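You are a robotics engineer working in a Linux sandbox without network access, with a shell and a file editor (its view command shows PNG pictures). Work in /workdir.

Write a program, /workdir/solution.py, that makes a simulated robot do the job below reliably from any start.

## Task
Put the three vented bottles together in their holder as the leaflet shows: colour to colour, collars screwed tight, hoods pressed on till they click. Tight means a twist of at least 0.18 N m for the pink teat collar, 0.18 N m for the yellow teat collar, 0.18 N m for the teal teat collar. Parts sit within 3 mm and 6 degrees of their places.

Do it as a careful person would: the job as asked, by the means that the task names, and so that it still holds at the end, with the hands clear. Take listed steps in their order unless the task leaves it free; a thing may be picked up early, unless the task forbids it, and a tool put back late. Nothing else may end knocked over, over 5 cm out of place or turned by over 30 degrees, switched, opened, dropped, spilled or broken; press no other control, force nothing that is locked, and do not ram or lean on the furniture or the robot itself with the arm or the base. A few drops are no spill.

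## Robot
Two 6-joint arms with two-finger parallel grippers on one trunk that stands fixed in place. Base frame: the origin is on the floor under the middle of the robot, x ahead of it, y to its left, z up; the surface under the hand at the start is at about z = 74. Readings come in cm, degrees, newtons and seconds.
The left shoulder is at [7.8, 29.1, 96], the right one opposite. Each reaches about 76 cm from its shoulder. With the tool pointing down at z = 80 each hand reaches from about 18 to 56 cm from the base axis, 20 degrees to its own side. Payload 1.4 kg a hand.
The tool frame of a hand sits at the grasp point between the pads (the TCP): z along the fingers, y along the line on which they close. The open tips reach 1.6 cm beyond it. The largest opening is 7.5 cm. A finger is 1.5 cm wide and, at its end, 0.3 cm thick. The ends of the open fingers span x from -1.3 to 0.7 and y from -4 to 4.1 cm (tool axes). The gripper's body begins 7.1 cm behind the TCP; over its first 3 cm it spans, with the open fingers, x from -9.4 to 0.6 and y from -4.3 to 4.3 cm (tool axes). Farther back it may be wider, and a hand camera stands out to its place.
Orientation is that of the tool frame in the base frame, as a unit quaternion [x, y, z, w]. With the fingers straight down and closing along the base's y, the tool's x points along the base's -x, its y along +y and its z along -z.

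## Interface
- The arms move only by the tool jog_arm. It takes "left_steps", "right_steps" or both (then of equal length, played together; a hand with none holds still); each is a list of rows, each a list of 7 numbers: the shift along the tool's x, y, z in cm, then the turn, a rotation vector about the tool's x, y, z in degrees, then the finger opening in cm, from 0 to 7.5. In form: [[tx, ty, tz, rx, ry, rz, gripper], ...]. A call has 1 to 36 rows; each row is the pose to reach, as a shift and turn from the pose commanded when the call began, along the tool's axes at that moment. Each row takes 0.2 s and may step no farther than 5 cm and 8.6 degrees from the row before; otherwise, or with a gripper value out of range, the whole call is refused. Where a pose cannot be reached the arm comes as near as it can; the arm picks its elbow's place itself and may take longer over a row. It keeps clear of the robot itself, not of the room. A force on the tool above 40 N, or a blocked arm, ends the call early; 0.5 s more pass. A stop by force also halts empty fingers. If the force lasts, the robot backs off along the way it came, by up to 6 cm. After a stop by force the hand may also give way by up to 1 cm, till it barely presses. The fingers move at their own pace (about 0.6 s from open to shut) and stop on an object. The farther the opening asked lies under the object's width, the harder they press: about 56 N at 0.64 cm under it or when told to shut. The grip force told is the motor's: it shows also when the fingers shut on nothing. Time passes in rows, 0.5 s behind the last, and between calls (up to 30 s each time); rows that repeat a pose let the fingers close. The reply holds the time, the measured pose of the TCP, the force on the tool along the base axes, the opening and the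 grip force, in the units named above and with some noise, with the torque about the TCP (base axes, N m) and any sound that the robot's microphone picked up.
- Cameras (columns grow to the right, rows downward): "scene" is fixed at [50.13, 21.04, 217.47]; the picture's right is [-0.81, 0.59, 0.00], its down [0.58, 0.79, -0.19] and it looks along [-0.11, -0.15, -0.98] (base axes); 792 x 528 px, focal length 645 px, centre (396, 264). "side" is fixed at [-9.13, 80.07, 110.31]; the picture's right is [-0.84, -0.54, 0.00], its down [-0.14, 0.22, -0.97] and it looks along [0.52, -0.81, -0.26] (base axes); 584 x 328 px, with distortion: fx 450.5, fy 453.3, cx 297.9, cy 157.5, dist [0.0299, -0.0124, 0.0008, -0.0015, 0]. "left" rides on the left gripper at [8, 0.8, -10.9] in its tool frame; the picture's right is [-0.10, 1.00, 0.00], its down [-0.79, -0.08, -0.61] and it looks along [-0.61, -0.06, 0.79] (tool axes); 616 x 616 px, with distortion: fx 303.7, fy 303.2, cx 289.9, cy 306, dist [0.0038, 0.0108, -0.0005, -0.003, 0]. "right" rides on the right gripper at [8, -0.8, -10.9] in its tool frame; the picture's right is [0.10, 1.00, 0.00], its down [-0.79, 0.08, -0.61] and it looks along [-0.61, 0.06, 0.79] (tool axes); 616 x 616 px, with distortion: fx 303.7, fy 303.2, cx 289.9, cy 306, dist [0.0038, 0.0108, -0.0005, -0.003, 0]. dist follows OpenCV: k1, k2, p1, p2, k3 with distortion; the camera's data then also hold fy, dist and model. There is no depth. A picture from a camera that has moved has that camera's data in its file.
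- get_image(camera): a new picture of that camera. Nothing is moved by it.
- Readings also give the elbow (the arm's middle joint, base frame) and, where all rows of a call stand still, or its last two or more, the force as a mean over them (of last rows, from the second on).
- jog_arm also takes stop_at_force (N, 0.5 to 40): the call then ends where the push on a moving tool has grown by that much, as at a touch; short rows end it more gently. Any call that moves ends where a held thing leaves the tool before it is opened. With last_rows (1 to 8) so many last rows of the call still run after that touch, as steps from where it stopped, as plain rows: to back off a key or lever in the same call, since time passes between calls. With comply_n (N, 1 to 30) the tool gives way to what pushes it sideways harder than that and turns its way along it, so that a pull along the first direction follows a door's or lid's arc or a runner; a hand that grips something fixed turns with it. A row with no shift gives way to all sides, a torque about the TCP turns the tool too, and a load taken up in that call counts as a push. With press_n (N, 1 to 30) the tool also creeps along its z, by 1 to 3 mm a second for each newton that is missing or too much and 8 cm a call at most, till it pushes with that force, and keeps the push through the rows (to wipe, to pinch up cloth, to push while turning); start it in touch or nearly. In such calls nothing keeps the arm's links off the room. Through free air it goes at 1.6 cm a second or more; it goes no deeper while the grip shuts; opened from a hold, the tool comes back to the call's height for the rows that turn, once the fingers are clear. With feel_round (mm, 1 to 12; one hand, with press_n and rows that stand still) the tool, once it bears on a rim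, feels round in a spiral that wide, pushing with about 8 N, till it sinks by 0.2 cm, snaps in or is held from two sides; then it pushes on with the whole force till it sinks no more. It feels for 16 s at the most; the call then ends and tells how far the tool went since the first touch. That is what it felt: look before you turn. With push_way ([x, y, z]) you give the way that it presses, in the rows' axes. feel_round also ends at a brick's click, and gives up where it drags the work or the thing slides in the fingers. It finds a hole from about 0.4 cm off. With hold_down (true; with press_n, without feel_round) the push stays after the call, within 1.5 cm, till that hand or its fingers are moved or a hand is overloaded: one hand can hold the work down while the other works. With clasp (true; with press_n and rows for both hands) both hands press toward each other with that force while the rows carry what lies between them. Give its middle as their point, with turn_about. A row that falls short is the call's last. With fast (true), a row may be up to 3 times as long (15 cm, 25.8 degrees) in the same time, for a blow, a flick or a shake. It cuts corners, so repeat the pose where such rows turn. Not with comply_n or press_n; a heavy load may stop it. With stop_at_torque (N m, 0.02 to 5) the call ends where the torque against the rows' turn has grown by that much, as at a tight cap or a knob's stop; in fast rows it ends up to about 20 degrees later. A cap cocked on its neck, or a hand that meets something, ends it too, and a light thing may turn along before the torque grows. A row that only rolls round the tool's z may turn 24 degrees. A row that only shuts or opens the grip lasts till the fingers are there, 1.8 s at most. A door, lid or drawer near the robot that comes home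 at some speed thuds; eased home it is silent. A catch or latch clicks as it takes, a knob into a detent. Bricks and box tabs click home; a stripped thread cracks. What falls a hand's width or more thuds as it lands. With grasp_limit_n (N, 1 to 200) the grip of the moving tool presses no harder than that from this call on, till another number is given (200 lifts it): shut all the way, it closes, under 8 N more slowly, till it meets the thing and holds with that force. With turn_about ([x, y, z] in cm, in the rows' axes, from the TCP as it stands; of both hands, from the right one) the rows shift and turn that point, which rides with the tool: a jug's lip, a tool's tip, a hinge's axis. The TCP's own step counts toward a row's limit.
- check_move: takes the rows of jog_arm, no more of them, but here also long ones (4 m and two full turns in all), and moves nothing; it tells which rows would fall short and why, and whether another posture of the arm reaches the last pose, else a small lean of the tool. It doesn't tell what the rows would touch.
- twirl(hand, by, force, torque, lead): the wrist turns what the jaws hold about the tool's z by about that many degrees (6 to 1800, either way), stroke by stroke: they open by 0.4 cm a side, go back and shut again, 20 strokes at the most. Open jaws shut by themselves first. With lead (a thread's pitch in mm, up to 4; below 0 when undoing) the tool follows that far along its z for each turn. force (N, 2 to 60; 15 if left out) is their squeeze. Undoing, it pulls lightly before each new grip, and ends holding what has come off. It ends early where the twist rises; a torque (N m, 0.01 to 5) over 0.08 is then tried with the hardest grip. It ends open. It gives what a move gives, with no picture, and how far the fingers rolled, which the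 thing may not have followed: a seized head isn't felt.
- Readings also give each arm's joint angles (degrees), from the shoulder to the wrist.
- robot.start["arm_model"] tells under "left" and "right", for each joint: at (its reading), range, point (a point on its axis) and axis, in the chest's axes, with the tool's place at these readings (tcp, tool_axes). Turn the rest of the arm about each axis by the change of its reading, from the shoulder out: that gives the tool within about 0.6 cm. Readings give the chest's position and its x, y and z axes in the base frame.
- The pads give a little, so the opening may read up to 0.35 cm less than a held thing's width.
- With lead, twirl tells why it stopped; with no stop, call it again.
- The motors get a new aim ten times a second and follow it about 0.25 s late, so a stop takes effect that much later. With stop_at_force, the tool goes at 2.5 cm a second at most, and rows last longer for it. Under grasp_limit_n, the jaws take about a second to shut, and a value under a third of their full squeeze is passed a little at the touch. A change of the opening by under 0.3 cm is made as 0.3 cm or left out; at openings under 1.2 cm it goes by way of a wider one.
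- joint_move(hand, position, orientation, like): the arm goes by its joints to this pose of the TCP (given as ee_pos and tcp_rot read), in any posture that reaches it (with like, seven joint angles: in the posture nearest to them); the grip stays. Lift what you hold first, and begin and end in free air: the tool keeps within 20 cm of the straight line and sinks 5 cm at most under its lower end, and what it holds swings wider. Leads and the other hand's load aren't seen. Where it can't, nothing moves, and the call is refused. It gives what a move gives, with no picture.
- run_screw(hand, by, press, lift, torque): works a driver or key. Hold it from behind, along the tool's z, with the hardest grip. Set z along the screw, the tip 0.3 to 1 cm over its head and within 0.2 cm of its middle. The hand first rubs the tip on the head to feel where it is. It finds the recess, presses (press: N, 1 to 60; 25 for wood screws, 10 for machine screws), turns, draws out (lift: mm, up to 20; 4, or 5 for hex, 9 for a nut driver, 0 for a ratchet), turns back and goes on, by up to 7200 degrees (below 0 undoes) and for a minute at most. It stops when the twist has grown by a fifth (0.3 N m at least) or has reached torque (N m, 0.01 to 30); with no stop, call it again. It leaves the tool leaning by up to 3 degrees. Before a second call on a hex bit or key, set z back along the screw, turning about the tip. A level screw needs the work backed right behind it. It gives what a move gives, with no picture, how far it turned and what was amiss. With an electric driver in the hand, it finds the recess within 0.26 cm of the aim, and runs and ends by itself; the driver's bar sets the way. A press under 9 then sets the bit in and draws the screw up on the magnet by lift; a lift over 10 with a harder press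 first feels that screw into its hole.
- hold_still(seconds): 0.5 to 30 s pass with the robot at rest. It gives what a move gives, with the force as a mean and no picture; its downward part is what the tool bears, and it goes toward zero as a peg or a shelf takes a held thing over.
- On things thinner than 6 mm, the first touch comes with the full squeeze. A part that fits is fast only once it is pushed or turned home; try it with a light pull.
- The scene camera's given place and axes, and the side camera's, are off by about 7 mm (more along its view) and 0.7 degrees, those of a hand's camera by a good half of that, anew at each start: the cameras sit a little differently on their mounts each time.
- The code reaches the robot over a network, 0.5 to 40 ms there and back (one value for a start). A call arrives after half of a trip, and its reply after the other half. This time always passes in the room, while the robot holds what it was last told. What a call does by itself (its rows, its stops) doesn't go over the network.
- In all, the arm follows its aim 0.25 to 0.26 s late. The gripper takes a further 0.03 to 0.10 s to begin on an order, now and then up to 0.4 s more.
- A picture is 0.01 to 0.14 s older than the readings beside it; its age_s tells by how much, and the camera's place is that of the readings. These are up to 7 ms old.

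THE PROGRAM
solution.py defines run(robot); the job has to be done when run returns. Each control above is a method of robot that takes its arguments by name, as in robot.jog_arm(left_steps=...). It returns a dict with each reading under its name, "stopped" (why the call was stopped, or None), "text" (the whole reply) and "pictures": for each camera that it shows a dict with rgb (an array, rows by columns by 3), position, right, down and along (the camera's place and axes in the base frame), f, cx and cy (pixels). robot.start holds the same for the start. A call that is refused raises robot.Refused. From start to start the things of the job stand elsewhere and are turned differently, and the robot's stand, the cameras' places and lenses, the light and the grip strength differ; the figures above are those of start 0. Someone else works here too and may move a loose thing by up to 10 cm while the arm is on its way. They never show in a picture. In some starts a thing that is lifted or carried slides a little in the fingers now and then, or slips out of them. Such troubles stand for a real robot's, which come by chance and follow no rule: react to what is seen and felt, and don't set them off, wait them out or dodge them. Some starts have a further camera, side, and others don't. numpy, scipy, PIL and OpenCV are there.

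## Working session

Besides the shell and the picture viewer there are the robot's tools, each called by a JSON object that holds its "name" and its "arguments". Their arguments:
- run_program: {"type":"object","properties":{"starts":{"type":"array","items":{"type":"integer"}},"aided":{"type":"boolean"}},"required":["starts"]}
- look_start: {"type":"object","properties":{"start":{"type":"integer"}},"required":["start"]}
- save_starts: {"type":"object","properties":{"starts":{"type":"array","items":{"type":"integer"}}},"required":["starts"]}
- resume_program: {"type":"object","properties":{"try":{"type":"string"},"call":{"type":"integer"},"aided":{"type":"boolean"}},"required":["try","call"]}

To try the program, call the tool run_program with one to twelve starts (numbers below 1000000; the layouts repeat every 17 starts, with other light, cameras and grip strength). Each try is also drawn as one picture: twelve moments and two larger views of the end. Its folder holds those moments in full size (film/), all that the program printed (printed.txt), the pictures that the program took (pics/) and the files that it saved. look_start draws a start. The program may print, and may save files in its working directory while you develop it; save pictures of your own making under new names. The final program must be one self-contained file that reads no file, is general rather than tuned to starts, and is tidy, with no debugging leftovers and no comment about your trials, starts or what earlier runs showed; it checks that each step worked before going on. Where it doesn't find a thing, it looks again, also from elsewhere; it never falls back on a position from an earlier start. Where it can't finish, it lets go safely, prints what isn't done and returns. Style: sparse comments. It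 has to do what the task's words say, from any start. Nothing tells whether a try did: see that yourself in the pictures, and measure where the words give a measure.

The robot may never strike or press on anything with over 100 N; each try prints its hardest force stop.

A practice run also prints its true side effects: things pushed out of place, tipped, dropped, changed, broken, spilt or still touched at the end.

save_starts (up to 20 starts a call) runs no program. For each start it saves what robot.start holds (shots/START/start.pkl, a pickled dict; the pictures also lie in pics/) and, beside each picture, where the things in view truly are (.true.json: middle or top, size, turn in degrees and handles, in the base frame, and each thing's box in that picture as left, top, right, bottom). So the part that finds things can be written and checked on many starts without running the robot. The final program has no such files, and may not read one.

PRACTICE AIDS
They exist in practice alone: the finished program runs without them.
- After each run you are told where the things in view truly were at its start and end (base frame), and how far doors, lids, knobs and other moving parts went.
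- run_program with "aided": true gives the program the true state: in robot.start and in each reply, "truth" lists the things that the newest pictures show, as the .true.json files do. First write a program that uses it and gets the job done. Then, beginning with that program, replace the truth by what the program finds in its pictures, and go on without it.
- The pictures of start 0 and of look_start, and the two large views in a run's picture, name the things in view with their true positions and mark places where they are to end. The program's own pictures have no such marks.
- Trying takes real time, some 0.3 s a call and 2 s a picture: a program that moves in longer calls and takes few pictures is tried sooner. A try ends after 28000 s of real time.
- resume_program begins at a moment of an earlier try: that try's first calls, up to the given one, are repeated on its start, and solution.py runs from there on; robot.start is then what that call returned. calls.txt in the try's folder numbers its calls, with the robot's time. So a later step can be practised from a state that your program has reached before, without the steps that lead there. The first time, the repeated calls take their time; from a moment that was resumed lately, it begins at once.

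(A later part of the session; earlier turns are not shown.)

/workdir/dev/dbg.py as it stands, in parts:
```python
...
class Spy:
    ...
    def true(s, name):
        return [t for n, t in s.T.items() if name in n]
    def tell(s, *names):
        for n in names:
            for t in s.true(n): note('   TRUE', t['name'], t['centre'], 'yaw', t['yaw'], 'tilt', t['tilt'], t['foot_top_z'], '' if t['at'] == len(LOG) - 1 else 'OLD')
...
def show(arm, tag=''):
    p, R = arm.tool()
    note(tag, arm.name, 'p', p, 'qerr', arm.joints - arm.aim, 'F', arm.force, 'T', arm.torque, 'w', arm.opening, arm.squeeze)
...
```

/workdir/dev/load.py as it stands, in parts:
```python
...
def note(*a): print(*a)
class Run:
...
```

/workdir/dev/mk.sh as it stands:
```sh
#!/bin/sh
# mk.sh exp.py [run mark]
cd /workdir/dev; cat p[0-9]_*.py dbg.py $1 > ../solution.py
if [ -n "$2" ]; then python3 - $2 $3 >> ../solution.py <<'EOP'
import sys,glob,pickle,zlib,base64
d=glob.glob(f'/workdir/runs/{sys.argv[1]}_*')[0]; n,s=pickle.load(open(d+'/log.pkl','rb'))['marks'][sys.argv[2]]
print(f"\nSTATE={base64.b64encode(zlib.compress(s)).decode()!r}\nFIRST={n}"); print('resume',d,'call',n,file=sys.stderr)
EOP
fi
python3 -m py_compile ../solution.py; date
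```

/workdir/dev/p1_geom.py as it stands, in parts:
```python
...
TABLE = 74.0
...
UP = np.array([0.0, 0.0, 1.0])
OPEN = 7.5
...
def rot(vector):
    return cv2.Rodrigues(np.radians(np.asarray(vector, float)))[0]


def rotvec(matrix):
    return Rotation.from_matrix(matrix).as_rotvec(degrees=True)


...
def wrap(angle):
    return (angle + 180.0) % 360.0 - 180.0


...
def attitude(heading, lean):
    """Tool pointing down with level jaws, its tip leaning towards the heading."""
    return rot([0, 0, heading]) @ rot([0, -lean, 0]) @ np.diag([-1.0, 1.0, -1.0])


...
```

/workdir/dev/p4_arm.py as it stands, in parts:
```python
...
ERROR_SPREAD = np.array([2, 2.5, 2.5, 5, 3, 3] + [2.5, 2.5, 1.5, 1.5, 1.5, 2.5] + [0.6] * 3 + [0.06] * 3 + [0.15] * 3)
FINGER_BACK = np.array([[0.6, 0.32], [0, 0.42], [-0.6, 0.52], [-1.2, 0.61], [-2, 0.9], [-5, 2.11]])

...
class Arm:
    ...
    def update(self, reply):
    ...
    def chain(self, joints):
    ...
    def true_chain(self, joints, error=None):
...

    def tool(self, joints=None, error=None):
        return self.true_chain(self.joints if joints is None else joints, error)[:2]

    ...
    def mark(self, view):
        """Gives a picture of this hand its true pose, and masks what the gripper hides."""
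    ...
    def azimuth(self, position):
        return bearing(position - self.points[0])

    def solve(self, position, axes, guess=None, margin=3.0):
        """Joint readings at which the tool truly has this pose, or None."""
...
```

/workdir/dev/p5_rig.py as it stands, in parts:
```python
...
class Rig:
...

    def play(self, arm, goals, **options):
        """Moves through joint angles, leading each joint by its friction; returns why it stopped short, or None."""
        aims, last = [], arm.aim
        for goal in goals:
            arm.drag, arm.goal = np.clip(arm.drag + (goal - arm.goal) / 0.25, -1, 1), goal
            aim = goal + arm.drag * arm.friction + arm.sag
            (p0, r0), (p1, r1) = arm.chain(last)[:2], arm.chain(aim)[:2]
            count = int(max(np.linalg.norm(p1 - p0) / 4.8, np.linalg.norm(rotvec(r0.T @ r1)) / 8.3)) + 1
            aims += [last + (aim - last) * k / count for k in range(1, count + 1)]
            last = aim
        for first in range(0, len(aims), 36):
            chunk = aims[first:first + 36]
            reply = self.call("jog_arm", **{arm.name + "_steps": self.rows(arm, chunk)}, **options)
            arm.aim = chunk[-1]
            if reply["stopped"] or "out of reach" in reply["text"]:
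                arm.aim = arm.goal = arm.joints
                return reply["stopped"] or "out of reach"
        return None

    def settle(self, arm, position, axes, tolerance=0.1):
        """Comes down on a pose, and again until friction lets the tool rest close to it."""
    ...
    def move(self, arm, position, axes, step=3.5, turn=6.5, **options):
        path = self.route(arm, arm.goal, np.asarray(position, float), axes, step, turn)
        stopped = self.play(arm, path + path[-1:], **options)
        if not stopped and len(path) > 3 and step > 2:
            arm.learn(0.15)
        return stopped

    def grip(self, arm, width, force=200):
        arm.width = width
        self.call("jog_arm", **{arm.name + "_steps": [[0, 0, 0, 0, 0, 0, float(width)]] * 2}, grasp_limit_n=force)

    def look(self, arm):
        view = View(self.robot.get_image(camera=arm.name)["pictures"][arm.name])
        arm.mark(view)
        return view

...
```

```bash
cd /workdir/dev; cat > t2.py <<'EOF'
exec(open('load.py').read())
for side,runs in (('right',('007','011','012')),('left',('007','010'))):
    X=[];Y=[]
    for n in runs:
        r=Run(n); R=r.arms[side]
        for i,(name,kw,rep,st) in enumerate(r.log[:-1]):
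            if name!='jog_arm' or side+'_steps' not in kw or rep['stopped'] or 'out of' in rep['text']: continue
            nx=r.log[i+1][3][side]; R.update(rep); p,A,pts,dirs=R.chain(R.joints)
            tau=np.cross(dirs,(p-pts)/100)@R.force+dirs@R.torque
            X.append(R.joints-nx['aim']); Y.append(tau)
    X=np.array(X);Y=np.array(Y)
    for j in range(6):
        c=np.polyfit(X[:,j],Y[:,j],1); print(side,j,'Nm/deg',round(c[0],3),'Nm/rad',round(c[0]*57.3,1),'off',round(c[1],3),'res',round(np.std(Y[:,j]-np.polyval(c,X[:,j])),3),'sd',round(Y[:,j].std(),3))
print(r.log[-2][2]['text'])
EOF
python3 t2.py
```

```text
right 0 Nm/deg 0.845 Nm/rad 48.4 off -0.006 res 0.261 sd 0.305
right 1 Nm/deg 0.35 Nm/rad 20.1 off -0.141 res 1.03 sd 1.059
right 2 Nm/deg 1.162 Nm/rad 66.6 off 0.364 res 0.852 sd 1.18
right 3 Nm/deg -0.572 Nm/rad -32.8 off 0.538 res 0.767 sd 0.846
right 4 Nm/deg 0.035 Nm/rad 2.0 off 0.05 res 0.118 sd 0.119
right 5 Nm/deg 0.191 Nm/rad 10.9 off 0.009 res 0.082 sd 0.125
left 0 Nm/deg 0.381 Nm/rad 21.8 off 0.003 res 0.248 sd 0.255
left 1 Nm/deg 0.419 Nm/rad 24.0 off -0.162 res 0.769 sd 0.829
left 2 Nm/deg 1.165 Nm/rad 66.7 off -0.132 res 0.833 sd 1.101
left 3 Nm/deg -0.503 Nm/rad -28.8 off 0.033 res 0.708 sd 0.752
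left 4 Nm/deg -0.07 Nm/rad -4.0 off -0.017 res 0.094 sd 0.096
left 5 Nm/deg 0.225 Nm/rad 12.9 off 0.006 res 0.074 sd 0.091
time: 250.2
left_ee_pos: [27.78, 40.4, 100.21]
left_tcp_rot: [-0.189, 0.98, -0.006, 0.067]
left_ft_force: [1.2, 0.1, 0.4]
left_wrist_torque: [0.04, -0.04, 0.0]
left_width: 7.47
left_grasp_force: 0.0
left_joint angles: [-26.5, -3.6, 0.0, 102.2, 74.1, 87.3, -4.5]
left_elbow: [6.3, 30.21, 122.29]
right_ee_pos: [32.25, -16.28, 91.38]
right_tcp_rot: [-0.428, 0.896, 0.069, 0.101]
right_ft_force: [0.6, 0.6, -1.5]
right_wrist_torque: [0.0, -0.05, -0.03]
right_width: 4.33
right_grasp_force: 21.5
right_joint angles: [26.7, 4.9, 0.0, 113.8, 49.5, 82.4, -23.5]
right_elbow: [9.81, -28.09, 122.32]
right joints allow a turn about the tool's z of: [150.0, -90.0]
chest position: [0.0, 0.0, 95.97]
chest axes: [[1.0, 0.0, 0.0], [0.0, 1.0, 0.0], [0.0, 0.0, 1.0]]
```

```bash
cd /workdir/dev; python3 - <<'EOF'
s=open('p5_rig.py').read()
s=s.replace('''    def play(self, arm, goals, **options):''','''    def play(self, arm, goals, pushes=None, **options):''')
s=s.replace('''        for goal in goals:
''','''        for goal, push in zip(goals, np.broadcast_to(0 if pushes is None else pushes, len(goals))):
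''')
s=s.replace("aim = goal + arm.drag * arm.friction + arm.sag","aim = goal + arm.drag * arm.friction + arm.sag + push * arm.give(goal)")
open('p5_rig.py','w').write(s)
s=open('p4_arm.py').read()
s=s.replace('''    def tool(self, joints=None''','''    def give(self, joints):
        """How far the joints yield, in degrees, for each newton that the fingertips push down."""
        position, axes, points, directions = self.true_chain(joints)
        return np.degrees(np.cross(directions, position + axes[:, 2] - points) @ -UP / 100 / STIFFNESS)

    def tool(self, joints=None''')
s=s.replace("FINGER_BACK =","STIFFNESS = np.array([80, 80, 80, 10, 10, 10.0])\nFINGER_BACK =")
open('p4_arm.py','w').write(s)
EOF
cat > e10.py <<'EOF'
def experiment(g, spy):
    L,R=g.left,g.right
    R.friction=np.array([0.22,0.74,0.58,0.48,0.44,0.47]); R.sag=np.zeros(6)
    col='yellow'; lean=25
    t=np.r_[43.9,3.3,0]; az=R.azimuth(t)
    z=84.25+1.1
    def pose(off,dz=0): 
        ax=attitude(az+off,lean); return np.r_[t[:2],z+dz]-ax[:,2],ax
    def arc(a,b,F,step=5):
        q=R.goal; G=[]
        for off in np.linspace(a,b,int(abs(b-a)/step)+1): q=R.solve(*pose(off),q); G.append(q)
        return g.play(R,G+G[-1:]*2,F)
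    def rep(tag,off):
        p,A=R.tool(); P,B=pose(off)
        note(tag,'dp',p+A[:,2]-P-B[:,2],'dr',rotvec(A@B.T),'qerr',R.joints-R.aim,'F',R.force,'T',R.torque)
    def tr(): spy.get_image(camera='side'); spy.tell(col+' teat',col+' vented','holder')
    g.grip(R,5.8); arc(-45,20,0,7.5); g.settle(R,*pose(20)); g.grip(R,0); rep('grip',20); tr(); note('give',R.give(R.goal))
    spy.mark('gripped')
    for F in (4,8,12,16,20):
        st=g.play(R,[R.goal]*4,[F-2,F,F,F]); rep(f'F{F} {st}',20)
        if st: return
    tr()
    for off in (15,10,5,0,-5,-10,-15,-20):
        st=arc(off+5,off,20,2.5); rep(f'off{off} {st}',off)
        if st: return
        if off%10==0: tr()
    spy.mark('f20')
    for F in (24,28):
        st=g.play(R,[R.goal]*4,[F-2,F,F,F]); rep(f'F{F} {st}',-20)
        if st: return
    for off in (-25,-30,-35,-40):
        st=arc(off+5,off,28,2.5); rep(f'off{off} {st}',off)
        if st: return
        if off%10==0: tr()
EOF
./mk.sh e10.py 012 s6
```

```text
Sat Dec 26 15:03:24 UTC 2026resume /workdir/runs/012_start0 call 267
```

{"name": "resume_program", "arguments": {"try": "runs/012_start0", "call": 267, "aided": true}}

```text
start 0: the program ran to its end; ended at 408 s after 27 calls; force stops 0; side effects: vb collar yellow is still touched; picture: runs/013_start0/film.png
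truly, at the start (base frame, cm): bottle holder middle [43.8, 3.2, 75.8], turned -118.0 degrees; pink vented bottle middle [38.4, 27.5, 79.2], turned -104.0 degrees; vent tube middle [47.6, 40.5, 80.2], turned -91.0 degrees; yellow vented bottle middle [26.8, 21.9, 79.2], turned -70.0 degrees; vent tube middle [47.6, 35.0, 80.2], turned -91.0 degrees; teal vented bottle middle [25.9, 36.5, 79.2], turned -63.0 degrees; vent tube middle [47.5, 29.5, 80.2], turned -91.0 degrees; pink teat collar middle [22.6, -25.9, 76.6], turned -4.0 degrees; pink bottle hood middle [42.6, -14.4, 76.3], turned -16.0 degrees; yellow teat collar middle [31.8, -15.1, 76.6], turned 30.0 degrees; yellow bottle hood middle [50.1, -35.3, 76.3], turned -37.0 degrees; teal teat collar middle [31.9, -26.9, 76.6], turned -22.0 degrees; teal bottle hood middle [52.9, -21.4, 76.3], turned 18.0 degrees; drying stand middle [47.6, 35.0, 78.8], turned -91.0 degrees; leaflet middle [68.9, 6.5, 87.3], turned -86.0 degrees
truly, at the end (base frame, cm): bottle holder middle [43.9, 3.2, 75.8], turned -118.0 degrees; pink vented bottle middle [47.7, 10.4, 80.3], turned -126.0 degrees; vent tube middle [47.6, 40.6, 80.2], turned -91.0 degrees; yellow vented bottle middle [43.9, 3.4, 80.3], turned 106.0 degrees; vent tube middle [43.9, 3.3, 82.0], turned 59.0 degrees; teal vented bottle middle [25.9, 36.5, 79.2], turned -63.0 degrees; vent tube middle [47.8, 10.3, 82.0], turned -113.0 degrees; pink teat collar middle [22.6, -25.9, 76.6], turned -4.0 degrees; pink bottle hood middle [42.6, -14.4, 76.3], turned -16.0 degrees; yellow teat collar middle [43.9, 3.4, 86.8], turned 6.0 degrees; yellow bottle hood middle [50.1, -35.3, 76.3], turned -37.0 degrees; teal teat collar middle [31.9, -26.9, 76.6], turned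 -22.0 degrees; teal bottle hood middle [52.9, -21.4, 76.3], turned 18.0 degrees; leaflet middle [68.9, 6.5, 87.3], turned -86.0 degrees; drying stand middle [47.5, 35.1, 78.8], turned -91.0 degrees
 [75.0, 85.4] 
[281]    TRUE bottle holder [43.8, 3.2, 75.8] yaw -118.0 tilt 0 [74.0, 77.7] 
[282] off5 None dp [-0.3  -0.31 -0.33] dr [-1.23  0.52  0.26] qerr [-0.19 -6.28 -5.16 -6.04 -0.33 -0.9 ] F [-0.6 -2.4 19.5] T [ 0.34 -0.35  0.1 ]
[283] off0 None dp [-0.32 -0.41 -0.38] dr [-0.94  0.39  0.37] qerr [-0.31 -6.8  -4.03 -7.   -0.22 -1.06] F [ 1.7  0.7 18.4] T [ 0.21 -0.23  0.12]
[284]    TRUE yellow teat collar [43.9, 3.3, 86.8] yaw 35.0 tilt 0 [84.2, 89.4] 
[284]    TRUE yellow vented bottle [43.9, 3.3, 80.2] yaw 135.0 tilt 0 [75.0, 85.4] 
[284]    TRUE bottle holder [43.8, 3.2, 75.8] yaw -118.0 tilt 0 [74.0, 77.7] 
[285] off-5 None dp [-0.33 -0.31 -0.35] dr [-1.09  0.49  0.5 ] qerr [-0.21 -6.56 -4.6  -6.59  0.14 -1.1 ] F [-1.1 -2.3 17.5] T [ 0.34 -0.34  0.15]
[286] off-10 None dp [-0.39 -0.31 -0.35] dr [-1.15  0.77  0.81] qerr [-0.23 -6.91 -4.21 -6.84  0.22 -1.35] F [-1.1 -2.3 19.4] T [ 0.4  -0.37  0.18]
[287]    TRUE yellow teat collar [43.8, 3.4, 86.8] yaw 25.0 tilt 0 [84.1, 89.4] 
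[287]    TRUE yellow vented bottle [43.8, 3.4, 80.2] yaw 125.0 tilt 0 [75.0, 85.4] 
[287]    TRUE bottle holder [43.8, 3.2, 75.8] yaw -118.0 tilt 0 [74.0, 77.7] 
[288] off-15 None dp [-0.41 -0.34 -0.36] dr [-1.37  1.23  1.18] qerr [-0.31 -7.42 -4.77 -5.95  0.24 -1.72] F [-1.  -2.3 19.8] T [ 0.45 -0.37  0.19]
[289] off-20 None dp [-0.41 -0.33 -0.36] dr [-1.39  1.34  0.78] qerr [-0.29 -7.33 -5.07 -5.49  0.68 -1.32] F [-1.8 -3.1 21.4] T [ 0.44 -0.43  0.16]
[290]    TRUE yellow teat collar [43.8, 3.4, 86.8] yaw 15.0 tilt 0 [84.1, 89.4] 
[290]    TRUE yellow vented bottle [43.8, 3.3, 80.2] yaw 115.0 tilt 0 [75.0, 85.5] 
[290]    TRUE bottle holder [43.8, 3.2, 75.8] yaw -118.0 tilt 0 [74.0, 77.7] 
[290] MARK f20
[291] F24 None dp [-0.64 -0.55 -0.75] dr [-2.    1.92  0.46] qerr [-0.28 -8.51 -5.78 -6.52  1.15 -1.02] F [-0.2 -1.5 23.4] T [ 0.59 -0.51  0.04]
[292] F28 None dp [-0.76 -0.7  -1.1 ] dr [-2.35  2.11  0.31] qerr [-0.27 -9.9  -6.07 -8.24  1.58 -0.92] F [ 1.1  0.  27.5] T [ 0.45 -0.45  0.06]
[293] off-25 None dp [-0.76 -0.66 -1.09] dr [-2.31  2.2   1.1 ] qerr [-0.32 -9.88 -6.08 -7.96  1.63 -1.66] F [-1.6 -2.7 28.1] T [ 0.55 -0.54  0.13]
[294] jog_arm stops so far: 1 stopped in row 5 (right hand): the arm was blocked; the commanded pose is now the measured one
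[294] off-30 stopped in row 5 (right hand): the arm was blocked; the commanded pose is now the measured one dp [-0.01 -0.04 -0.26] dr [-0.79  0.62  1.36] qerr [0. 0. 0. 0. 0. 0.] F [4.1 1.8 3.6] T [ 0.11 -0.01 -0.03]
```

```bash
cd /workdir; cut -c1-200 runs/013_start0/printed.txt | head -30
```

```text
[271] grip dp [ 0.02 -0.02  0.  ] dr [-0.22 -0.22 -0.19] qerr [-0.13 -0.78 -0.52  0.41 -0.04 -0.33] F [-1.6 -1.   1.7] T [-0.01  0.03  0.  ]
[272]    TRUE yellow teat collar [44.0, 3.3, 86.9] yaw 55.0 tilt 1 [84.3, 89.5] 
[272]    TRUE yellow vented bottle [43.9, 3.3, 80.3] yaw 136.0 tilt 1 [75.1, 85.5] 
[272]    TRUE bottle holder [43.8, 3.2, 75.8] yaw -118.0 tilt 0 [74.0, 77.7] 
[272] give [0.01 0.37 0.22 0.35 0.07 0.  ]
[272] MARK gripped
[273] F4 None dp [-0.05 -0.03 -0.09] dr [-0.49 -0.17 -0.17] qerr [-0.07 -2.26 -1.36 -0.92 -0.1  -0.39] F [-0.7 -0.8  3.7] T [ 0.02 -0.1   0.03]
[274] F8 None dp [-0.07 -0.1  -0.14] dr [-0.73 -0.21 -0.13] qerr [-0.06 -3.73 -2.18 -2.25 -0.19 -0.49] F [-0.4  0.   7.7] T [ 0.04 -0.24  0.03]
[275] F12 None dp [-0.12 -0.15 -0.19] dr [-0.81 -0.11 -0.14] qerr [-0.08 -5.22 -2.96 -3.62 -0.48 -0.49] F [-0.2  1.3 13.1] T [ 0.12 -0.34  0.03]
[276] F16 None dp [-0.22 -0.2  -0.28] dr [-1.15  0.01 -0.13] qerr [-0.02 -6.61 -3.86 -4.77 -0.56 -0.5 ] F [-1.  -0.3 18.5] T [ 0.25 -0.28  0.09]
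[277] F20 None dp [-0.36 -0.37 -0.41] dr [-1.75  0.61 -0.18] qerr [-0.05 -7.63 -5.47 -5.06 -0.74 -0.5 ] F [-2.8 -2.2 20.7] T [ 0.34 -0.42  0.04]
[278]    TRUE yellow teat collar [43.9, 3.4, 86.8] yaw 55.0 tilt 0 [84.2, 89.4] 
[278]    TRUE yellow vented bottle [43.9, 3.4, 80.2] yaw 136.0 tilt 0 [75.0, 85.5] 
[278]    TRUE bottle holder [43.8, 3.2, 75.8] yaw -118.0 tilt 0 [74.0, 77.7] 
[279] off15 None dp [-0.41 -0.42 -0.46] dr [-1.43  0.54  0.57] qerr [-0.17 -6.44 -4.59 -5.93 -0.95 -1.24] F [ 2.8  2.6 21.4] T [ 0.05 -0.21  0.07]
[280] off10 None dp [-0.31 -0.33 -0.32] dr [-1.18  0.34  0.38] qerr [-0.17 -6.52 -4.71 -6.28 -0.62 -1.03] F [ 1.4  0.4 19.6] T [ 0.2  -0.26  0.08]
[281]    TRUE yellow teat collar [43.9, 3.4, 86.8] yaw 45.0 tilt 0 [84.2, 89.4] 
[281]    TRUE yellow vented bottle [43.9, 3.3, 80.2] yaw 135.0 tilt 0 [75.0, 85.4] 
[281]    TRUE bottle holder [43.8, 3.2, 75.8] yaw -118.0 tilt 0 [74.0, 77.7] 
[282] off5 None dp [-0.3  -0.31 -0.33] dr [-1.23  0.52  0.26] qerr [-0.19 -6.28 -5.16 -6.04 -0.33 -0.9 ] F [-0.6 -2.4 19.5] T [ 0.34 -0.35  0.1 ]
[283] off0 None dp [-0.32 -0.41 -0.38] dr [-0.94  0.39  0.37] qerr [-0.31 -6.8  -4.03 -7.   -0.22 -1.06] F [ 1.7  0.7 18.4] T [ 0.21 -0.23  0.12]
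[284]    TRUE yellow teat collar [43.9, 3.3, 86.8] yaw 35.0 tilt 0 [84.2, 89.4] 
[284]    TRUE yellow vented bottle [43.9, 3.3, 80.2] yaw 135.0 tilt 0 [75.0, 85.4] 
[284]    TRUE bottle holder [43.8, 3.2, 75.8] yaw -118.0 tilt 0 [74.0, 77.7] 
[285] off-5 None dp [-0.33 -0.31 -0.35] dr [-1.09  0.49  0.5 ] qerr [-0.21 -6.56 -4.6  -6.59  0.14 -1.1 ] F [-1.1 -2.3 17.5] T [ 0.34 -0.34  0.15]
[286] off-10 None dp [-0.39 -0.31 -0.35] dr [-1.15  0.77  0.81] qerr [-0.23 -6.91 -4.21 -6.84  0.22 -1.35] F [-1.1 -2.3 19.4] T [ 0.4  -0.37  0.18]
[287]    TRUE yellow teat collar [43.8, 3.4, 86.8] yaw 25.0 tilt 0 [84.1, 89.4] 
[287]    TRUE yellow vented bottle [43.8, 3.4, 80.2] yaw 125.0 tilt 0 [75.0, 85.4] 
[287]    TRUE bottle holder [43.8, 3.2, 75.8] yaw -118.0 tilt 0 [74.0, 77.7] 
[288] off-15 None dp [-0.41 -0.34 -0.36] dr [-1.37  1.23  1.18] qerr [-0.31 -7.42 -4.77 -5.95  0.24 -1.72] F [-1.  -2.3 19.8] T [ 0.45 -0.37  0.19]
```

```bash
cd /workdir/dev; python3 - <<'EOF'
s=open('p5_rig.py').read()
s=s.replace("np.broadcast_to(0 if pushes is None else pushes, len(goals))","np.broadcast_to(0 if pushes is None else pushes, (len(goals), 3))")
s=s.replace("push * arm.give(goal)","arm.give(goal, push)")
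open('p5_rig.py','w').write(s)
s=open('p4_arm.py').read()
a=s.index('    def give('); b=s.index('    def tool(')
s=s[:a]+'''    def give(self, joints, push):
        """How far the joints yield, in degrees, when the fingertips push with this force."""
        position, axes, points, directions = self.true_chain(joints)
        return np.degrees(np.cross(directions, position + axes[:, 2] - points) @ push / 100 / STIFFNESS)

'''+s[b:]
open('p4_arm.py','w').write(s)
EOF
cat > e11.py <<'EOF'
def experiment(g, spy):
    L,R=g.left,g.right
    col='yellow'; lean=25
    t=np.r_[43.9,3.3,0]; az=R.azimuth(t)
    z=84.25+1.1
    def pose(off,dz=0): 
        ax=attitude(az+off,lean); return np.r_[t[:2],z+dz]-ax[:,2],ax
    def arc(a,b,F=None,step=5,**o):
        q=R.goal; G=[]
        for off in np.linspace(a,b,int(abs(b-a)/step)+1): q=R.solve(*pose(off),q); G.append(q)
        return g.play(R,G+G[-1:]*2,F,**o)
    def rep(tag,off):
        p,A=R.tool(); P,B=pose(off)
        note(tag,'dp',p+A[:,2]-P-B[:,2],'dr',rotvec(A@B.T),'qerr',R.joints-R.aim,'F',R.force,'T',R.torque)
    def tr():
        spy.get_image(camera='side'); c,b,h=[spy.true(n)[0] for n in (col+' teat',col+' vented','holder')]
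        note('   rel',wrap(c['yaw']-b['yaw']),'bottle',b['yaw'],b['centre'],b['tilt'],'holder',h['centre'],h['yaw'],h['tilt'])
    along=rot([0,0,62])[:,0]
    for down,lat in ((10,4),(15,6),(18,8),(20,10)):
        F=-down*UP+lat*along
        st=g.play(R,[R.goal]*6,[F*s for s in (.25,.5,.75,1,1,1)]); rep(f'load {down} {lat} {st}',20); tr()
        if st: return
        for off in (10,0,-10,-20):
            st=arc(off+10,off,F,2.5); rep(f'off{off} {st}',off); tr()
            if st: return
        g.play(R,[R.goal]*5,[F*s for s in (.75,.5,.25,0,0)]); rep('unload',-20)
        g.grip(R,5.8); tr(); arc(-20,20,None,7.5); g.settle(R,*pose(20)); g.grip(R,0); rep('grip',20); spy.mark(f'g{down}')
EOF
./mk.sh e11.py 013 gripped
```

```text
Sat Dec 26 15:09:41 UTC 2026resume /workdir/runs/013_start0 call 272
```

{"name": "resume_program", "arguments": {"try": "runs/013_start0", "call": 272, "aided": true}}

```text
start 0: the program ran to its end; ended at 456 s after 60 calls; force stops 0; side effects: vb collar yellow is still touched; picture: runs/014_start0/film.png
truly, at the start (base frame, cm): bottle holder middle [43.8, 3.2, 75.8], turned -118.0 degrees; pink vented bottle middle [38.4, 27.5, 79.2], turned -104.0 degrees; vent tube middle [47.6, 40.5, 80.2], turned -91.0 degrees; yellow vented bottle middle [26.8, 21.9, 79.2], turned -70.0 degrees; vent tube middle [47.6, 35.0, 80.2], turned -91.0 degrees; teal vented bottle middle [25.9, 36.5, 79.2], turned -63.0 degrees; vent tube middle [47.5, 29.5, 80.2], turned -91.0 degrees; pink teat collar middle [22.6, -25.9, 76.6], turned -4.0 degrees; pink bottle hood middle [42.6, -14.4, 76.3], turned -16.0 degrees; yellow teat collar middle [31.8, -15.1, 76.6], turned 30.0 degrees; yellow bottle hood middle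 [50.1, -35.3, 76.3], turned -37.0 degrees; teal teat collar middle [31.9, -26.9, 76.6], turned -22.0 degrees; teal bottle hood middle [52.9, -21.4, 76.3], turned 18.0 degrees; drying stand middle [47.6, 35.0, 78.8], turned -91.0 degrees; leaflet middle [68.9, 6.5, 87.3], turned -86.0 degrees
truly, at the end (base frame, cm): bottle holder middle [42.7, 4.6, 75.8], turned -128.0 degrees; pink vented bottle middle [47.7, 11.0, 80.3], turned -135.0 degrees; vent tube middle [47.6, 40.6, 80.2], turned -91.0 degrees; yellow vented bottle middle [43.3, 5.2, 80.6], turned 52.0 degrees; vent tube middle [43.5, 5.5, 82.3], turned 5.0 degrees; teal vented bottle middle [25.9, 36.5, 79.2], turned -63.0 degrees; vent tube middle [47.8, 10.9, 82.0], turned -123.0 degrees; pink teat collar middle [22.6, -25.9, 76.6], turned -4.0 degrees; pink bottle hood middle [42.6, -14.4, 76.3], turned -16.0 degrees; yellow teat collar middle [44.3, 6.4, 87.0], turned -47.0 degrees; yellow bottle hood middle [50.1, -35.3, 76.3], turned -37.0 degrees; teal teat collar middle [31.9, -26.9, 76.6], turned -22.0 degrees; teal bottle hood middle [52.9, -21.4, 76.3], turned 18.0 degrees; leaflet middle [68.9, 6.5, 87.3], turned -86.0 degrees; drying stand middle [47.5, 35.1, 78.8], turned -91.0 degrees
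78  2.8  -3.47] F [-4.5 -6.4 15.4] T [-0.16 -0.16  0.22]
[303]    rel -100.0 bottle 79.0 [43.9, 3.4, 80.2] 1 holder [43.9, 3.2, 75.8] -118.0 0
[304] unload dp [-0.11 -0.09 -0.11] dr [-1.23 -0.13  0.71] qerr [ 0.03 -0.22  0.02  0.26  0.26 -1.38] F [1.2 1.  2.9] T [ 0.02 -0.04  0.11]
[306]    rel -100.0 bottle 77.0 [43.8, 3.3, 80.3] 0 holder [43.9, 3.2, 75.8] -118.0 0
[309] grip dp [0.03 0.07 0.11] dr [ 0.23 -0.2  -0.31] qerr [-0.26 -0.86 -0.45  0.34 -0.44 -0.25] F [-2.4 -2.2  0.8] T [ 0.    0.09 -0.01]
[309] MARK g15
[310] load 18 8 None dp [-0.05  0.53 -0.04] dr [ 0.5  -0.39  0.15] qerr [-1.09 -6.66 -3.06  3.77  1.24 -0.18] F [-6.1 -7.4 20. ] T [-0.06 -0.08  0.07]
[311]    rel -100.0 bottle 78.0 [44.0, 3.5, 80.3] 2 holder [43.9, 3.2, 75.8] -118.0 0
[312] off10 None dp [0.36 1.17 0.09] dr [ 1.7  -1.73  1.81] qerr [-0.97 -5.15 -2.9   1.59  1.12 -1.88] F [ 0.5 -4.5 17.8] T [-0.09 -0.02  0.23]
[313]    rel -100.0 bottle 71.0 [44.1, 3.7, 80.5] 8 holder [43.9, 3.2, 75.8] -118.0 0
[314] off0 None dp [0.88 1.45 0.07] dr [ 2.02 -2.91  1.96] qerr [-0.94 -4.8  -3.11  0.16  2.15 -2.54] F [-3.5 -5.6 13.4] T [-0.08 -0.1   0.19]
[315]    rel -100.0 bottle 62.0 [44.3, 3.9, 80.5] 12 holder [43.9, 3.3, 75.8] -118.0 0
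[316] off-10 None dp [1.1  1.58 0.04] dr [ 1.15 -4.07  4.68] qerr [-0.72 -5.19 -2.26 -1.4   2.96 -5.75] F [-3.7 -7.9 13.4] T [ 0.04 -0.34  0.7 ]
[317]    rel -101.0 bottle 60.0 [44.3, 3.9, 80.5] 12 holder [43.8, 3.3, 75.8] -118.0 0
[318] off-20 None dp [ 0.75  2.07 -0.  ] dr [ 0.94 -3.4   5.98] qerr [-0.24 -5.51 -3.19 -0.25  3.1  -6.7 ] F [-3.2 -7.9 15.2] T [ 0.04 -0.44  0.78]
[319]    rel -100.0 bottle 52.0 [43.8, 4.6, 80.5] 12 holder [43.1, 4.1, 75.8] -124.0 0
[320] unload dp [0.86 1.78 0.26] dr [ 1.82 -2.47  1.93] qerr [ 0.55  0.63 -1.67 -2.85 -0.71 -1.59] F [-2.1 -1.5 -0.9] T [ 0.1  -0.35  0.21]
[322]    rel -100.0 bottle 51.0 [42.6, 4.5, 80.3] 0 holder [42.7, 4.6, 75.8] -128.0 0
[330] grip dp [-0.08  1.33  1.83] dr [ 2.74 -1.16  0.76] qerr [ 0.51 -4.1  -2.68  1.01 -3.47  0.81] F [-1.6 -0.3 12.8] T [0.09 0.16 0.08]
[330] MARK g18
[331] jog_arm stops so far: 1 stopped in row 6 (right hand): the arm was blocked; the commanded pose is now the measured one
[331] load 20 10 stopped in row 6 (right hand): the arm was blocked; the commanded pose is now the measured one dp [-0.06  2.55  1.97] dr [ 5.5  -1.44  1.44] qerr [0. 0. 0. 0. 0. 0.] F [-0.2  1.2  2.7] T [ 0.1  -0.12  0.  ]
[332]    rel -99.0 bottle 52.0 [43.3, 5.2, 80.6] 14 holder [42.7, 4.6, 75.8] -128.0 0
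```

```bash
cd /workdir; cut -c1-200 runs/014_start0/printed.txt | head -36
```

```text
[273] load 10 4 None dp [-0.08  0.18 -0.1 ] dr [-0.43 -0.15 -0.08] qerr [-0.5  -3.87 -2.48  2.32  0.96 -0.3 ] F [-4.2 -5.4 11.7] T [-0.01 -0.17  0.01]
[274]    rel -81.0 bottle 136.0 [44.0, 3.4, 80.3] 1 holder [43.8, 3.2, 75.8] -118.0 0
[275] off10 None dp [-0.08  0.14 -0.12] dr [-0.24 -0.26  0.44] qerr [-0.59 -2.53 -1.91  1.69  0.98 -1.02] F [ 1.6 -0.3 10.4] T [-0.09 -0.06  0.08]
[276]    rel -89.0 bottle 134.0 [43.9, 3.4, 80.3] 1 holder [43.8, 3.2, 75.8] -118.0 0
[277] off0 None dp [-0.09  0.15 -0.14] dr [-0.35 -0.23  0.58] qerr [-0.56 -2.44 -2.05  1.75  1.33 -1.31] F [-1.3 -3.2  7.7] T [-0.09 -0.03  0.08]
[278]    rel -98.0 bottle 133.0 [43.9, 3.4, 80.3] 1 holder [43.8, 3.2, 75.8] -118.0 0
[279] off-10 None dp [-0.13  0.15 -0.14] dr [-0.62 -0.12  1.41] qerr [-0.54 -2.84 -1.57  1.35  1.46 -2.26] F [-3.6 -5.8  9.3] T [-0.09 -0.17  0.1 ]
[280]    rel -100.0 bottle 126.0 [43.9, 3.4, 80.3] 1 holder [43.8, 3.2, 75.8] -118.0 0
[281] off-20 None dp [-0.15  0.13 -0.17] dr [-0.98  0.01  1.15] qerr [-0.45 -3.57 -1.78  1.96  2.13 -2.18] F [-1.7 -4.3 11.6] T [-0.04 -0.13  0.16]
[282]    rel -100.0 bottle 116.0 [43.9, 3.4, 80.2] 1 holder [43.8, 3.2, 75.8] -118.0 0
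[283] unload dp [ 0.09 -0.   -0.04] dr [-0.97 -0.24  0.35] qerr [-0.01 -0.13 -0.68  0.45  0.36 -1.02] F [0.5 0.  2.2] T [-0.03 -0.07  0.06]
[285]    rel -99.0 bottle 115.0 [43.8, 3.3, 80.3] 0 holder [43.8, 3.2, 75.8] -118.0 0
[293] grip dp [ 0.1  -0.23 -0.03] dr [-0.05  0.13 -0.1 ] qerr [-0.42 -0.68 -0.47  0.53 -0.47 -0.57] F [2.5 1.2 3.1] T [-0.01  0.06  0.  ]
[293] MARK g10
[294] load 15 6 None dp [-0.16 -0.02 -0.18] dr [-0.86 -0.21 -0.  ] qerr [-0.85 -5.56 -2.88  3.4   1.59 -0.58] F [-5.5 -6.3 16.2] T [-0.04 -0.3   0.02]
[295]    rel -99.0 bottle 116.0 [44.0, 3.3, 80.2] 1 holder [43.8, 3.2, 75.8] -118.0 0
[296] off10 None dp [-0.3   0.05 -0.19] dr [-0.83 -0.15  1.2 ] qerr [-0.79 -4.31 -2.73  3.17  1.55 -1.88] F [ 0.4 -3.3 16.1] T [-0.14 -0.11  0.17]
[297]    rel -100.0 bottle 108.0 [43.9, 3.4, 80.2] 1 holder [43.9, 3.2, 75.8] -118.0 0
[298] off0 None dp [-0.33  0.04 -0.18] dr [-0.91 -0.16  1.76] qerr [-0.79 -4.38 -2.6   3.01  1.88 -2.66] F [-1.5 -4.6 14. ] T [-0.16 -0.08  0.18]
[299]    rel -99.0 bottle 98.0 [43.9, 3.4, 80.2] 1 holder [43.9, 3.2, 75.8] -118.0 0
[300] off-10 None dp [-0.3   0.08 -0.19] dr [-1.11  0.08  1.34] qerr [-0.75 -4.41 -2.47  2.61  2.58 -2.49] F [-3.  -6.  12.8] T [-0.1  -0.21  0.11]
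[301]    rel -100.0 bottle 88.0 [43.9, 3.4, 80.2] 1 holder [43.9, 3.2, 75.8] -118.0 0
[302] off-20 None dp [-0.38  0.1  -0.21] dr [-1.27  0.23  2.2 ] qerr [-0.72 -5.26 -2.07  2.78  2.8  -3.47] F [-4.5 -6.4 15.4] T [-0.16 -0.16  0.22]
[303]    rel -100.0 bottle 79.0 [43.9, 3.4, 80.2] 1 holder [43.9, 3.2, 75.8] -118.0 0
[304] unload dp [-0.11 -0.09 -0.11] dr [-1.23 -0.13  0.71] qerr [ 0.03 -0.22  0.02  0.26  0.26 -1.38] F [1.2 1.  2.9] T [ 0.02 -0.04  0.11]
[306]    rel -100.0 bottle 77.0 [43.8, 3.3, 80.3] 0 holder [43.9, 3.2, 75.8] -118.0 0
[309] grip dp [0.03 0.07 0.11] dr [ 0.23 -0.2  -0.31] qerr [-0.26 -0.86 -0.45  0.34 -0.44 -0.25] F [-2.4 -2.2  0.8] T [ 0.    0.09 -0.01]
[309] MARK g15
[310] load 18 8 None dp [-0.05  0.53 -0.04] dr [ 0.5  -0.39  0.15] qerr [-1.09 -6.66 -3.06  3.77  1.24 -0.18] F [-6.1 -7.4 20. ] T [-0.06 -0.08  0.07]
[311]    rel -100.0 bottle 78.0 [44.0, 3.5, 80.3] 2 holder [43.9, 3.2, 75.8] -118.0 0
[312] off10 None dp [0.36 1.17 0.09] dr [ 1.7  -1.73  1.81] qerr [-0.97 -5.15 -2.9   1.59  1.12 -1.88] F [ 0.5 -4.5 17.8] T [-0.09 -0.02  0.23]
[313]    rel -100.0 bottle 71.0 [44.1, 3.7, 80.5] 8 holder [43.9, 3.2, 75.8] -118.0 0
[314] off0 None dp [0.88 1.45 0.07] dr [ 2.02 -2.91  1.96] qerr [-0.94 -4.8  -3.11  0.16  2.15 -2.54] F [-3.5 -5.6 13.4] T [-0.08 -0.1   0.19]
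[315]    rel -100.0 bottle 62.0 [44.3, 3.9, 80.5] 12 holder [43.9, 3.3, 75.8] -118.0 0
[316] off-10 None dp [1.1  1.58 0.04] dr [ 1.15 -4.07  4.68] qerr [-0.72 -5.19 -2.26 -1.4   2.96 -5.75] F [-3.7 -7.9 13.4] T [ 0.04 -0.34  0.7 ]
[317]    rel -101.0 bottle 60.0 [44.3, 3.9, 80.5] 12 holder [43.8, 3.3, 75.8] -118.0 0
```

```bash
cd /workdir/dev; cat > e12.py <<'EOF'
def experiment(g, spy):
    L,R=g.left,g.right
    col='yellow'; lean=25
    t=np.r_[43.9,3.3,75.1]; az=R.azimuth(t)
    along=rot([0,0,62])[:,0]
    def pose(off,s=0):
        T=rot(np.cross(UP,along)*12*s); ax=T@attitude(az+off,lean)
        return t+UP*(1.76+.49*s)+T@[0,0,10.25-1.76]-ax[:,2],ax
    def q(off,s=0): return R.solve(*pose(off,s),R.goal)
    def rep(tag,off,s=0):
        p,A=R.tool(); P,B=pose(off,s); a=rot(np.cross(UP,along)*12*s)[:,2]
        note(tag,'dp',p+A[:,2]-P-B[:,2],'dr',rotvec(A@B.T),'qerr',R.joints-R.aim,'F',R.force,'T',R.torque,'tw',(R.torque+np.cross(-A[:,2]/100,R.force))@a)
    def tr():
        spy.get_image(camera='side'); c,b,h=[spy.true(n)[0] for n in (col+' teat',col+' vented','holder')]
        note('   rel',wrap(c['yaw']-b['yaw']),'bottle',b['yaw'],b['centre'],b['tilt'],'holder',h['centre'],h['yaw'],h['tilt'])
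    S=np.linspace(0,1,9)[1:]; F0=-3*UP+2*along; F=-12*UP+4*along
    g.play(R,[q(20,s) for s in S]+[q(20,1)]*2,F0); rep('tilt',20,1); tr()
    g.play(R,[R.goal]*5,[F0+(F-F0)*s for s in (.33,.66,1,1,1)]); rep('load',20,1); tr()
    off=20
    for k in range(12):
        off-=1.5; g.play(R,[q(off,1)]*4,F); rep(f'off{off}',off,1)
        if k%2: tr()
        if R.torque[2]>.45: break
    off+=2.5; g.play(R,[q(off,1)]*3,F0); g.play(R,[q(off,s) for s in S[::-1]]+[q(off,0)]*2,-3*UP); rep('up',off); tr()
    g.play(R,[R.goal]*2); g.grip(R,6.2); p,ax=pose(off); g.move(R,p+[0,0,6],ax); tr(); g.grip(R,OPEN)
    spy.mark('tight')
    spy.get_image(camera='scene')
    c=np.r_[spy.true(col+' bottle hood')[0]['centre'][:2],TABLE+1.7]; ax=attitude(R.azimuth(c),lean); b=c-ax[:,2]
    g.move(R,[40,-20,95],attitude(10,lean)); g.move(R,[*b[:2],88],ax); g.settle(R,b+[0,0,4.5],ax); g.move(R,b,ax,step=1); show(R,'down')
    g.grip(R,0,30); show(R,'grip'); g.move(R,[40,-30,94],ax); g.look(R); spy.tell(col+' bottle hood'); note(R.tool()[0]+R.tool()[1][:,2]+[0,0,2.3-1.7])
    t=np.r_[spy.true(col+' teat')[0]['centre'][:2],85.6+1.7]; ax=attitude(R.azimuth(t),lean); h=t-ax[:,2]
    g.move(R,h+[0,0,5.5],ax); g.settle(R,h+[0,0,3.2],ax); g.look(R); spy.tell(col+' bottle hood',col+' teat')
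    spy.mark('over')
    for z in (2,1,.5,0):
        st=g.move(R,h+[0,0,z],ax,step=.5); show(R,f'z{z} {st}')
    for F in (3,6,9,12,15,18,21,24):
        st=g.play(R,[R.goal]*3,-F*UP); show(R,f'F{F} {st}')
        if F%6==0: spy.get_image(camera='right'); spy.tell(col+' bottle hood',col+' teat')
        if 'click' in g.heard or st: break
    g.play(R,[R.goal]*4,[-F*UP*s for s in (.66,.33,0,0)]); g.grip(R,6.2); g.move(R,h+[0,0,6],ax); g.look(R); spy.tell(col+' bottle hood',col+' teat',col+' vented')
EOF
./mk.sh e12.py 014 g15
```

```text
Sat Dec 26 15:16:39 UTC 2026resume /workdir/runs/014_start0 call 309
```

{"name": "resume_program", "arguments": {"try": "runs/014_start0", "call": 309, "aided": true}}

```text
start 0: the program ran to its end; ended at 427 s after 0 calls; force stops 0; side effects: vb collar yellow is still touched; picture: runs/015_start0/film.png
truly, at the start (base frame, cm): bottle holder middle [43.8, 3.2, 75.8], turned -118.0 degrees; pink vented bottle middle [38.4, 27.5, 79.2], turned -104.0 degrees; vent tube middle [47.6, 40.5, 80.2], turned -91.0 degrees; yellow vented bottle middle [26.8, 21.9, 79.2], turned -70.0 degrees; vent tube middle [47.6, 35.0, 80.2], turned -91.0 degrees; teal vented bottle middle [25.9, 36.5, 79.2], turned -63.0 degrees; vent tube middle [47.5, 29.5, 80.2], turned -91.0 degrees; pink teat collar middle [22.6, -25.9, 76.6], turned -4.0 degrees; pink bottle hood middle [42.6, -14.4, 76.3], turned -16.0 degrees; yellow teat collar middle [31.8, -15.1, 76.6], turned 30.0 degrees; yellow bottle hood middle [50.1, -35.3, 76.3], turned -37.0 degrees; teal teat collar middle [31.9, -26.9, 76.6], turned -22.0 degrees; teal bottle hood middle [52.9, -21.4, 76.3], turned 18.0 degrees; drying stand middle [47.6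, 35.0, 78.8], turned -91.0 degrees; leaflet middle [68.9, 6.5, 87.3], turned -86.0 degrees
truly, at the end (base frame, cm): bottle holder middle [43.9, 3.2, 75.8], turned -118.0 degrees; pink vented bottle middle [47.7, 10.4, 80.3], turned -126.0 degrees; vent tube middle [47.6, 40.6, 80.2], turned -91.0 degrees; yellow vented bottle middle [43.9, 3.3, 80.3], turned 77.0 degrees; vent tube middle [43.9, 3.2, 82.0], turned 31.0 degrees; teal vented bottle middle [25.9, 36.5, 79.2], turned -63.0 degrees; vent tube middle [47.8, 10.3, 82.0], turned -113.0 degrees; pink teat collar middle [22.6, -25.9, 76.6], turned -4.0 degrees; pink bottle hood middle [42.6, -14.4, 76.3], turned -16.0 degrees; yellow teat collar middle [44.0, 3.2, 86.9], turned -22.0 degrees; yellow bottle hood middle [50.1, -35.3, 76.3], turned -37.0 degrees; teal teat collar middle [31.9, -26.9, 76.6], turned -22.0 degrees; teal bottle hood middle [52.9, -21.4, 76.3], turned 18.0 degrees; leaflet middle [68.9, 6.5, 87.3], turned -86.0 degrees; drying stand middle [47.5, 35.1, 78.8], turned -91.0 degrees
Traceback (most recent call last):
  File "solution.py", line 707, in run
    try: experiment(rig, spy)
         ~~~~~~~~~~^^^^^^^^^^
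  File "solution.py", line 727, in experiment
    g.play(R,[q(20,s) for s in S]+[q(20,1)]*2,F0); rep('tilt',20,1); tr()
    ~~~~~~^^^^^^^^^^^^^^^^^^^^^^^^^^^^^^^^^^^^^^^
  File "solution.py", line 456, in play
    arm.drag, arm.goal = np.clip(arm.drag + (goal - arm.goal) / 0.25, -1, 1), goal
                                             ~~~~~^~~~~~~~~~
TypeError: unsupported operand type(s) for -: 'NoneType' and 'float'
```

```bash
cd /workdir; cut -c1-200 runs/015_start0/printed.txt | head -30
```

```text
Traceback (most recent call last):
  File "solution.py", line 707, in run
    try: experiment(rig, spy)
         ~~~~~~~~~~^^^^^^^^^^
  File "solution.py", line 727, in experiment
    g.play(R,[q(20,s) for s in S]+[q(20,1)]*2,F0); rep('tilt',20,1); tr()
    ~~~~~~^^^^^^^^^^^^^^^^^^^^^^^^^^^^^^^^^^^^^^^
  File "solution.py", line 456, in play
    arm.drag, arm.goal = np.clip(arm.drag + (goal - arm.goal) / 0.25, -1, 1), goal
                                             ~~~~~^~~~~~~~~~
TypeError: unsupported operand type(s) for -: 'NoneType' and 'float'
```

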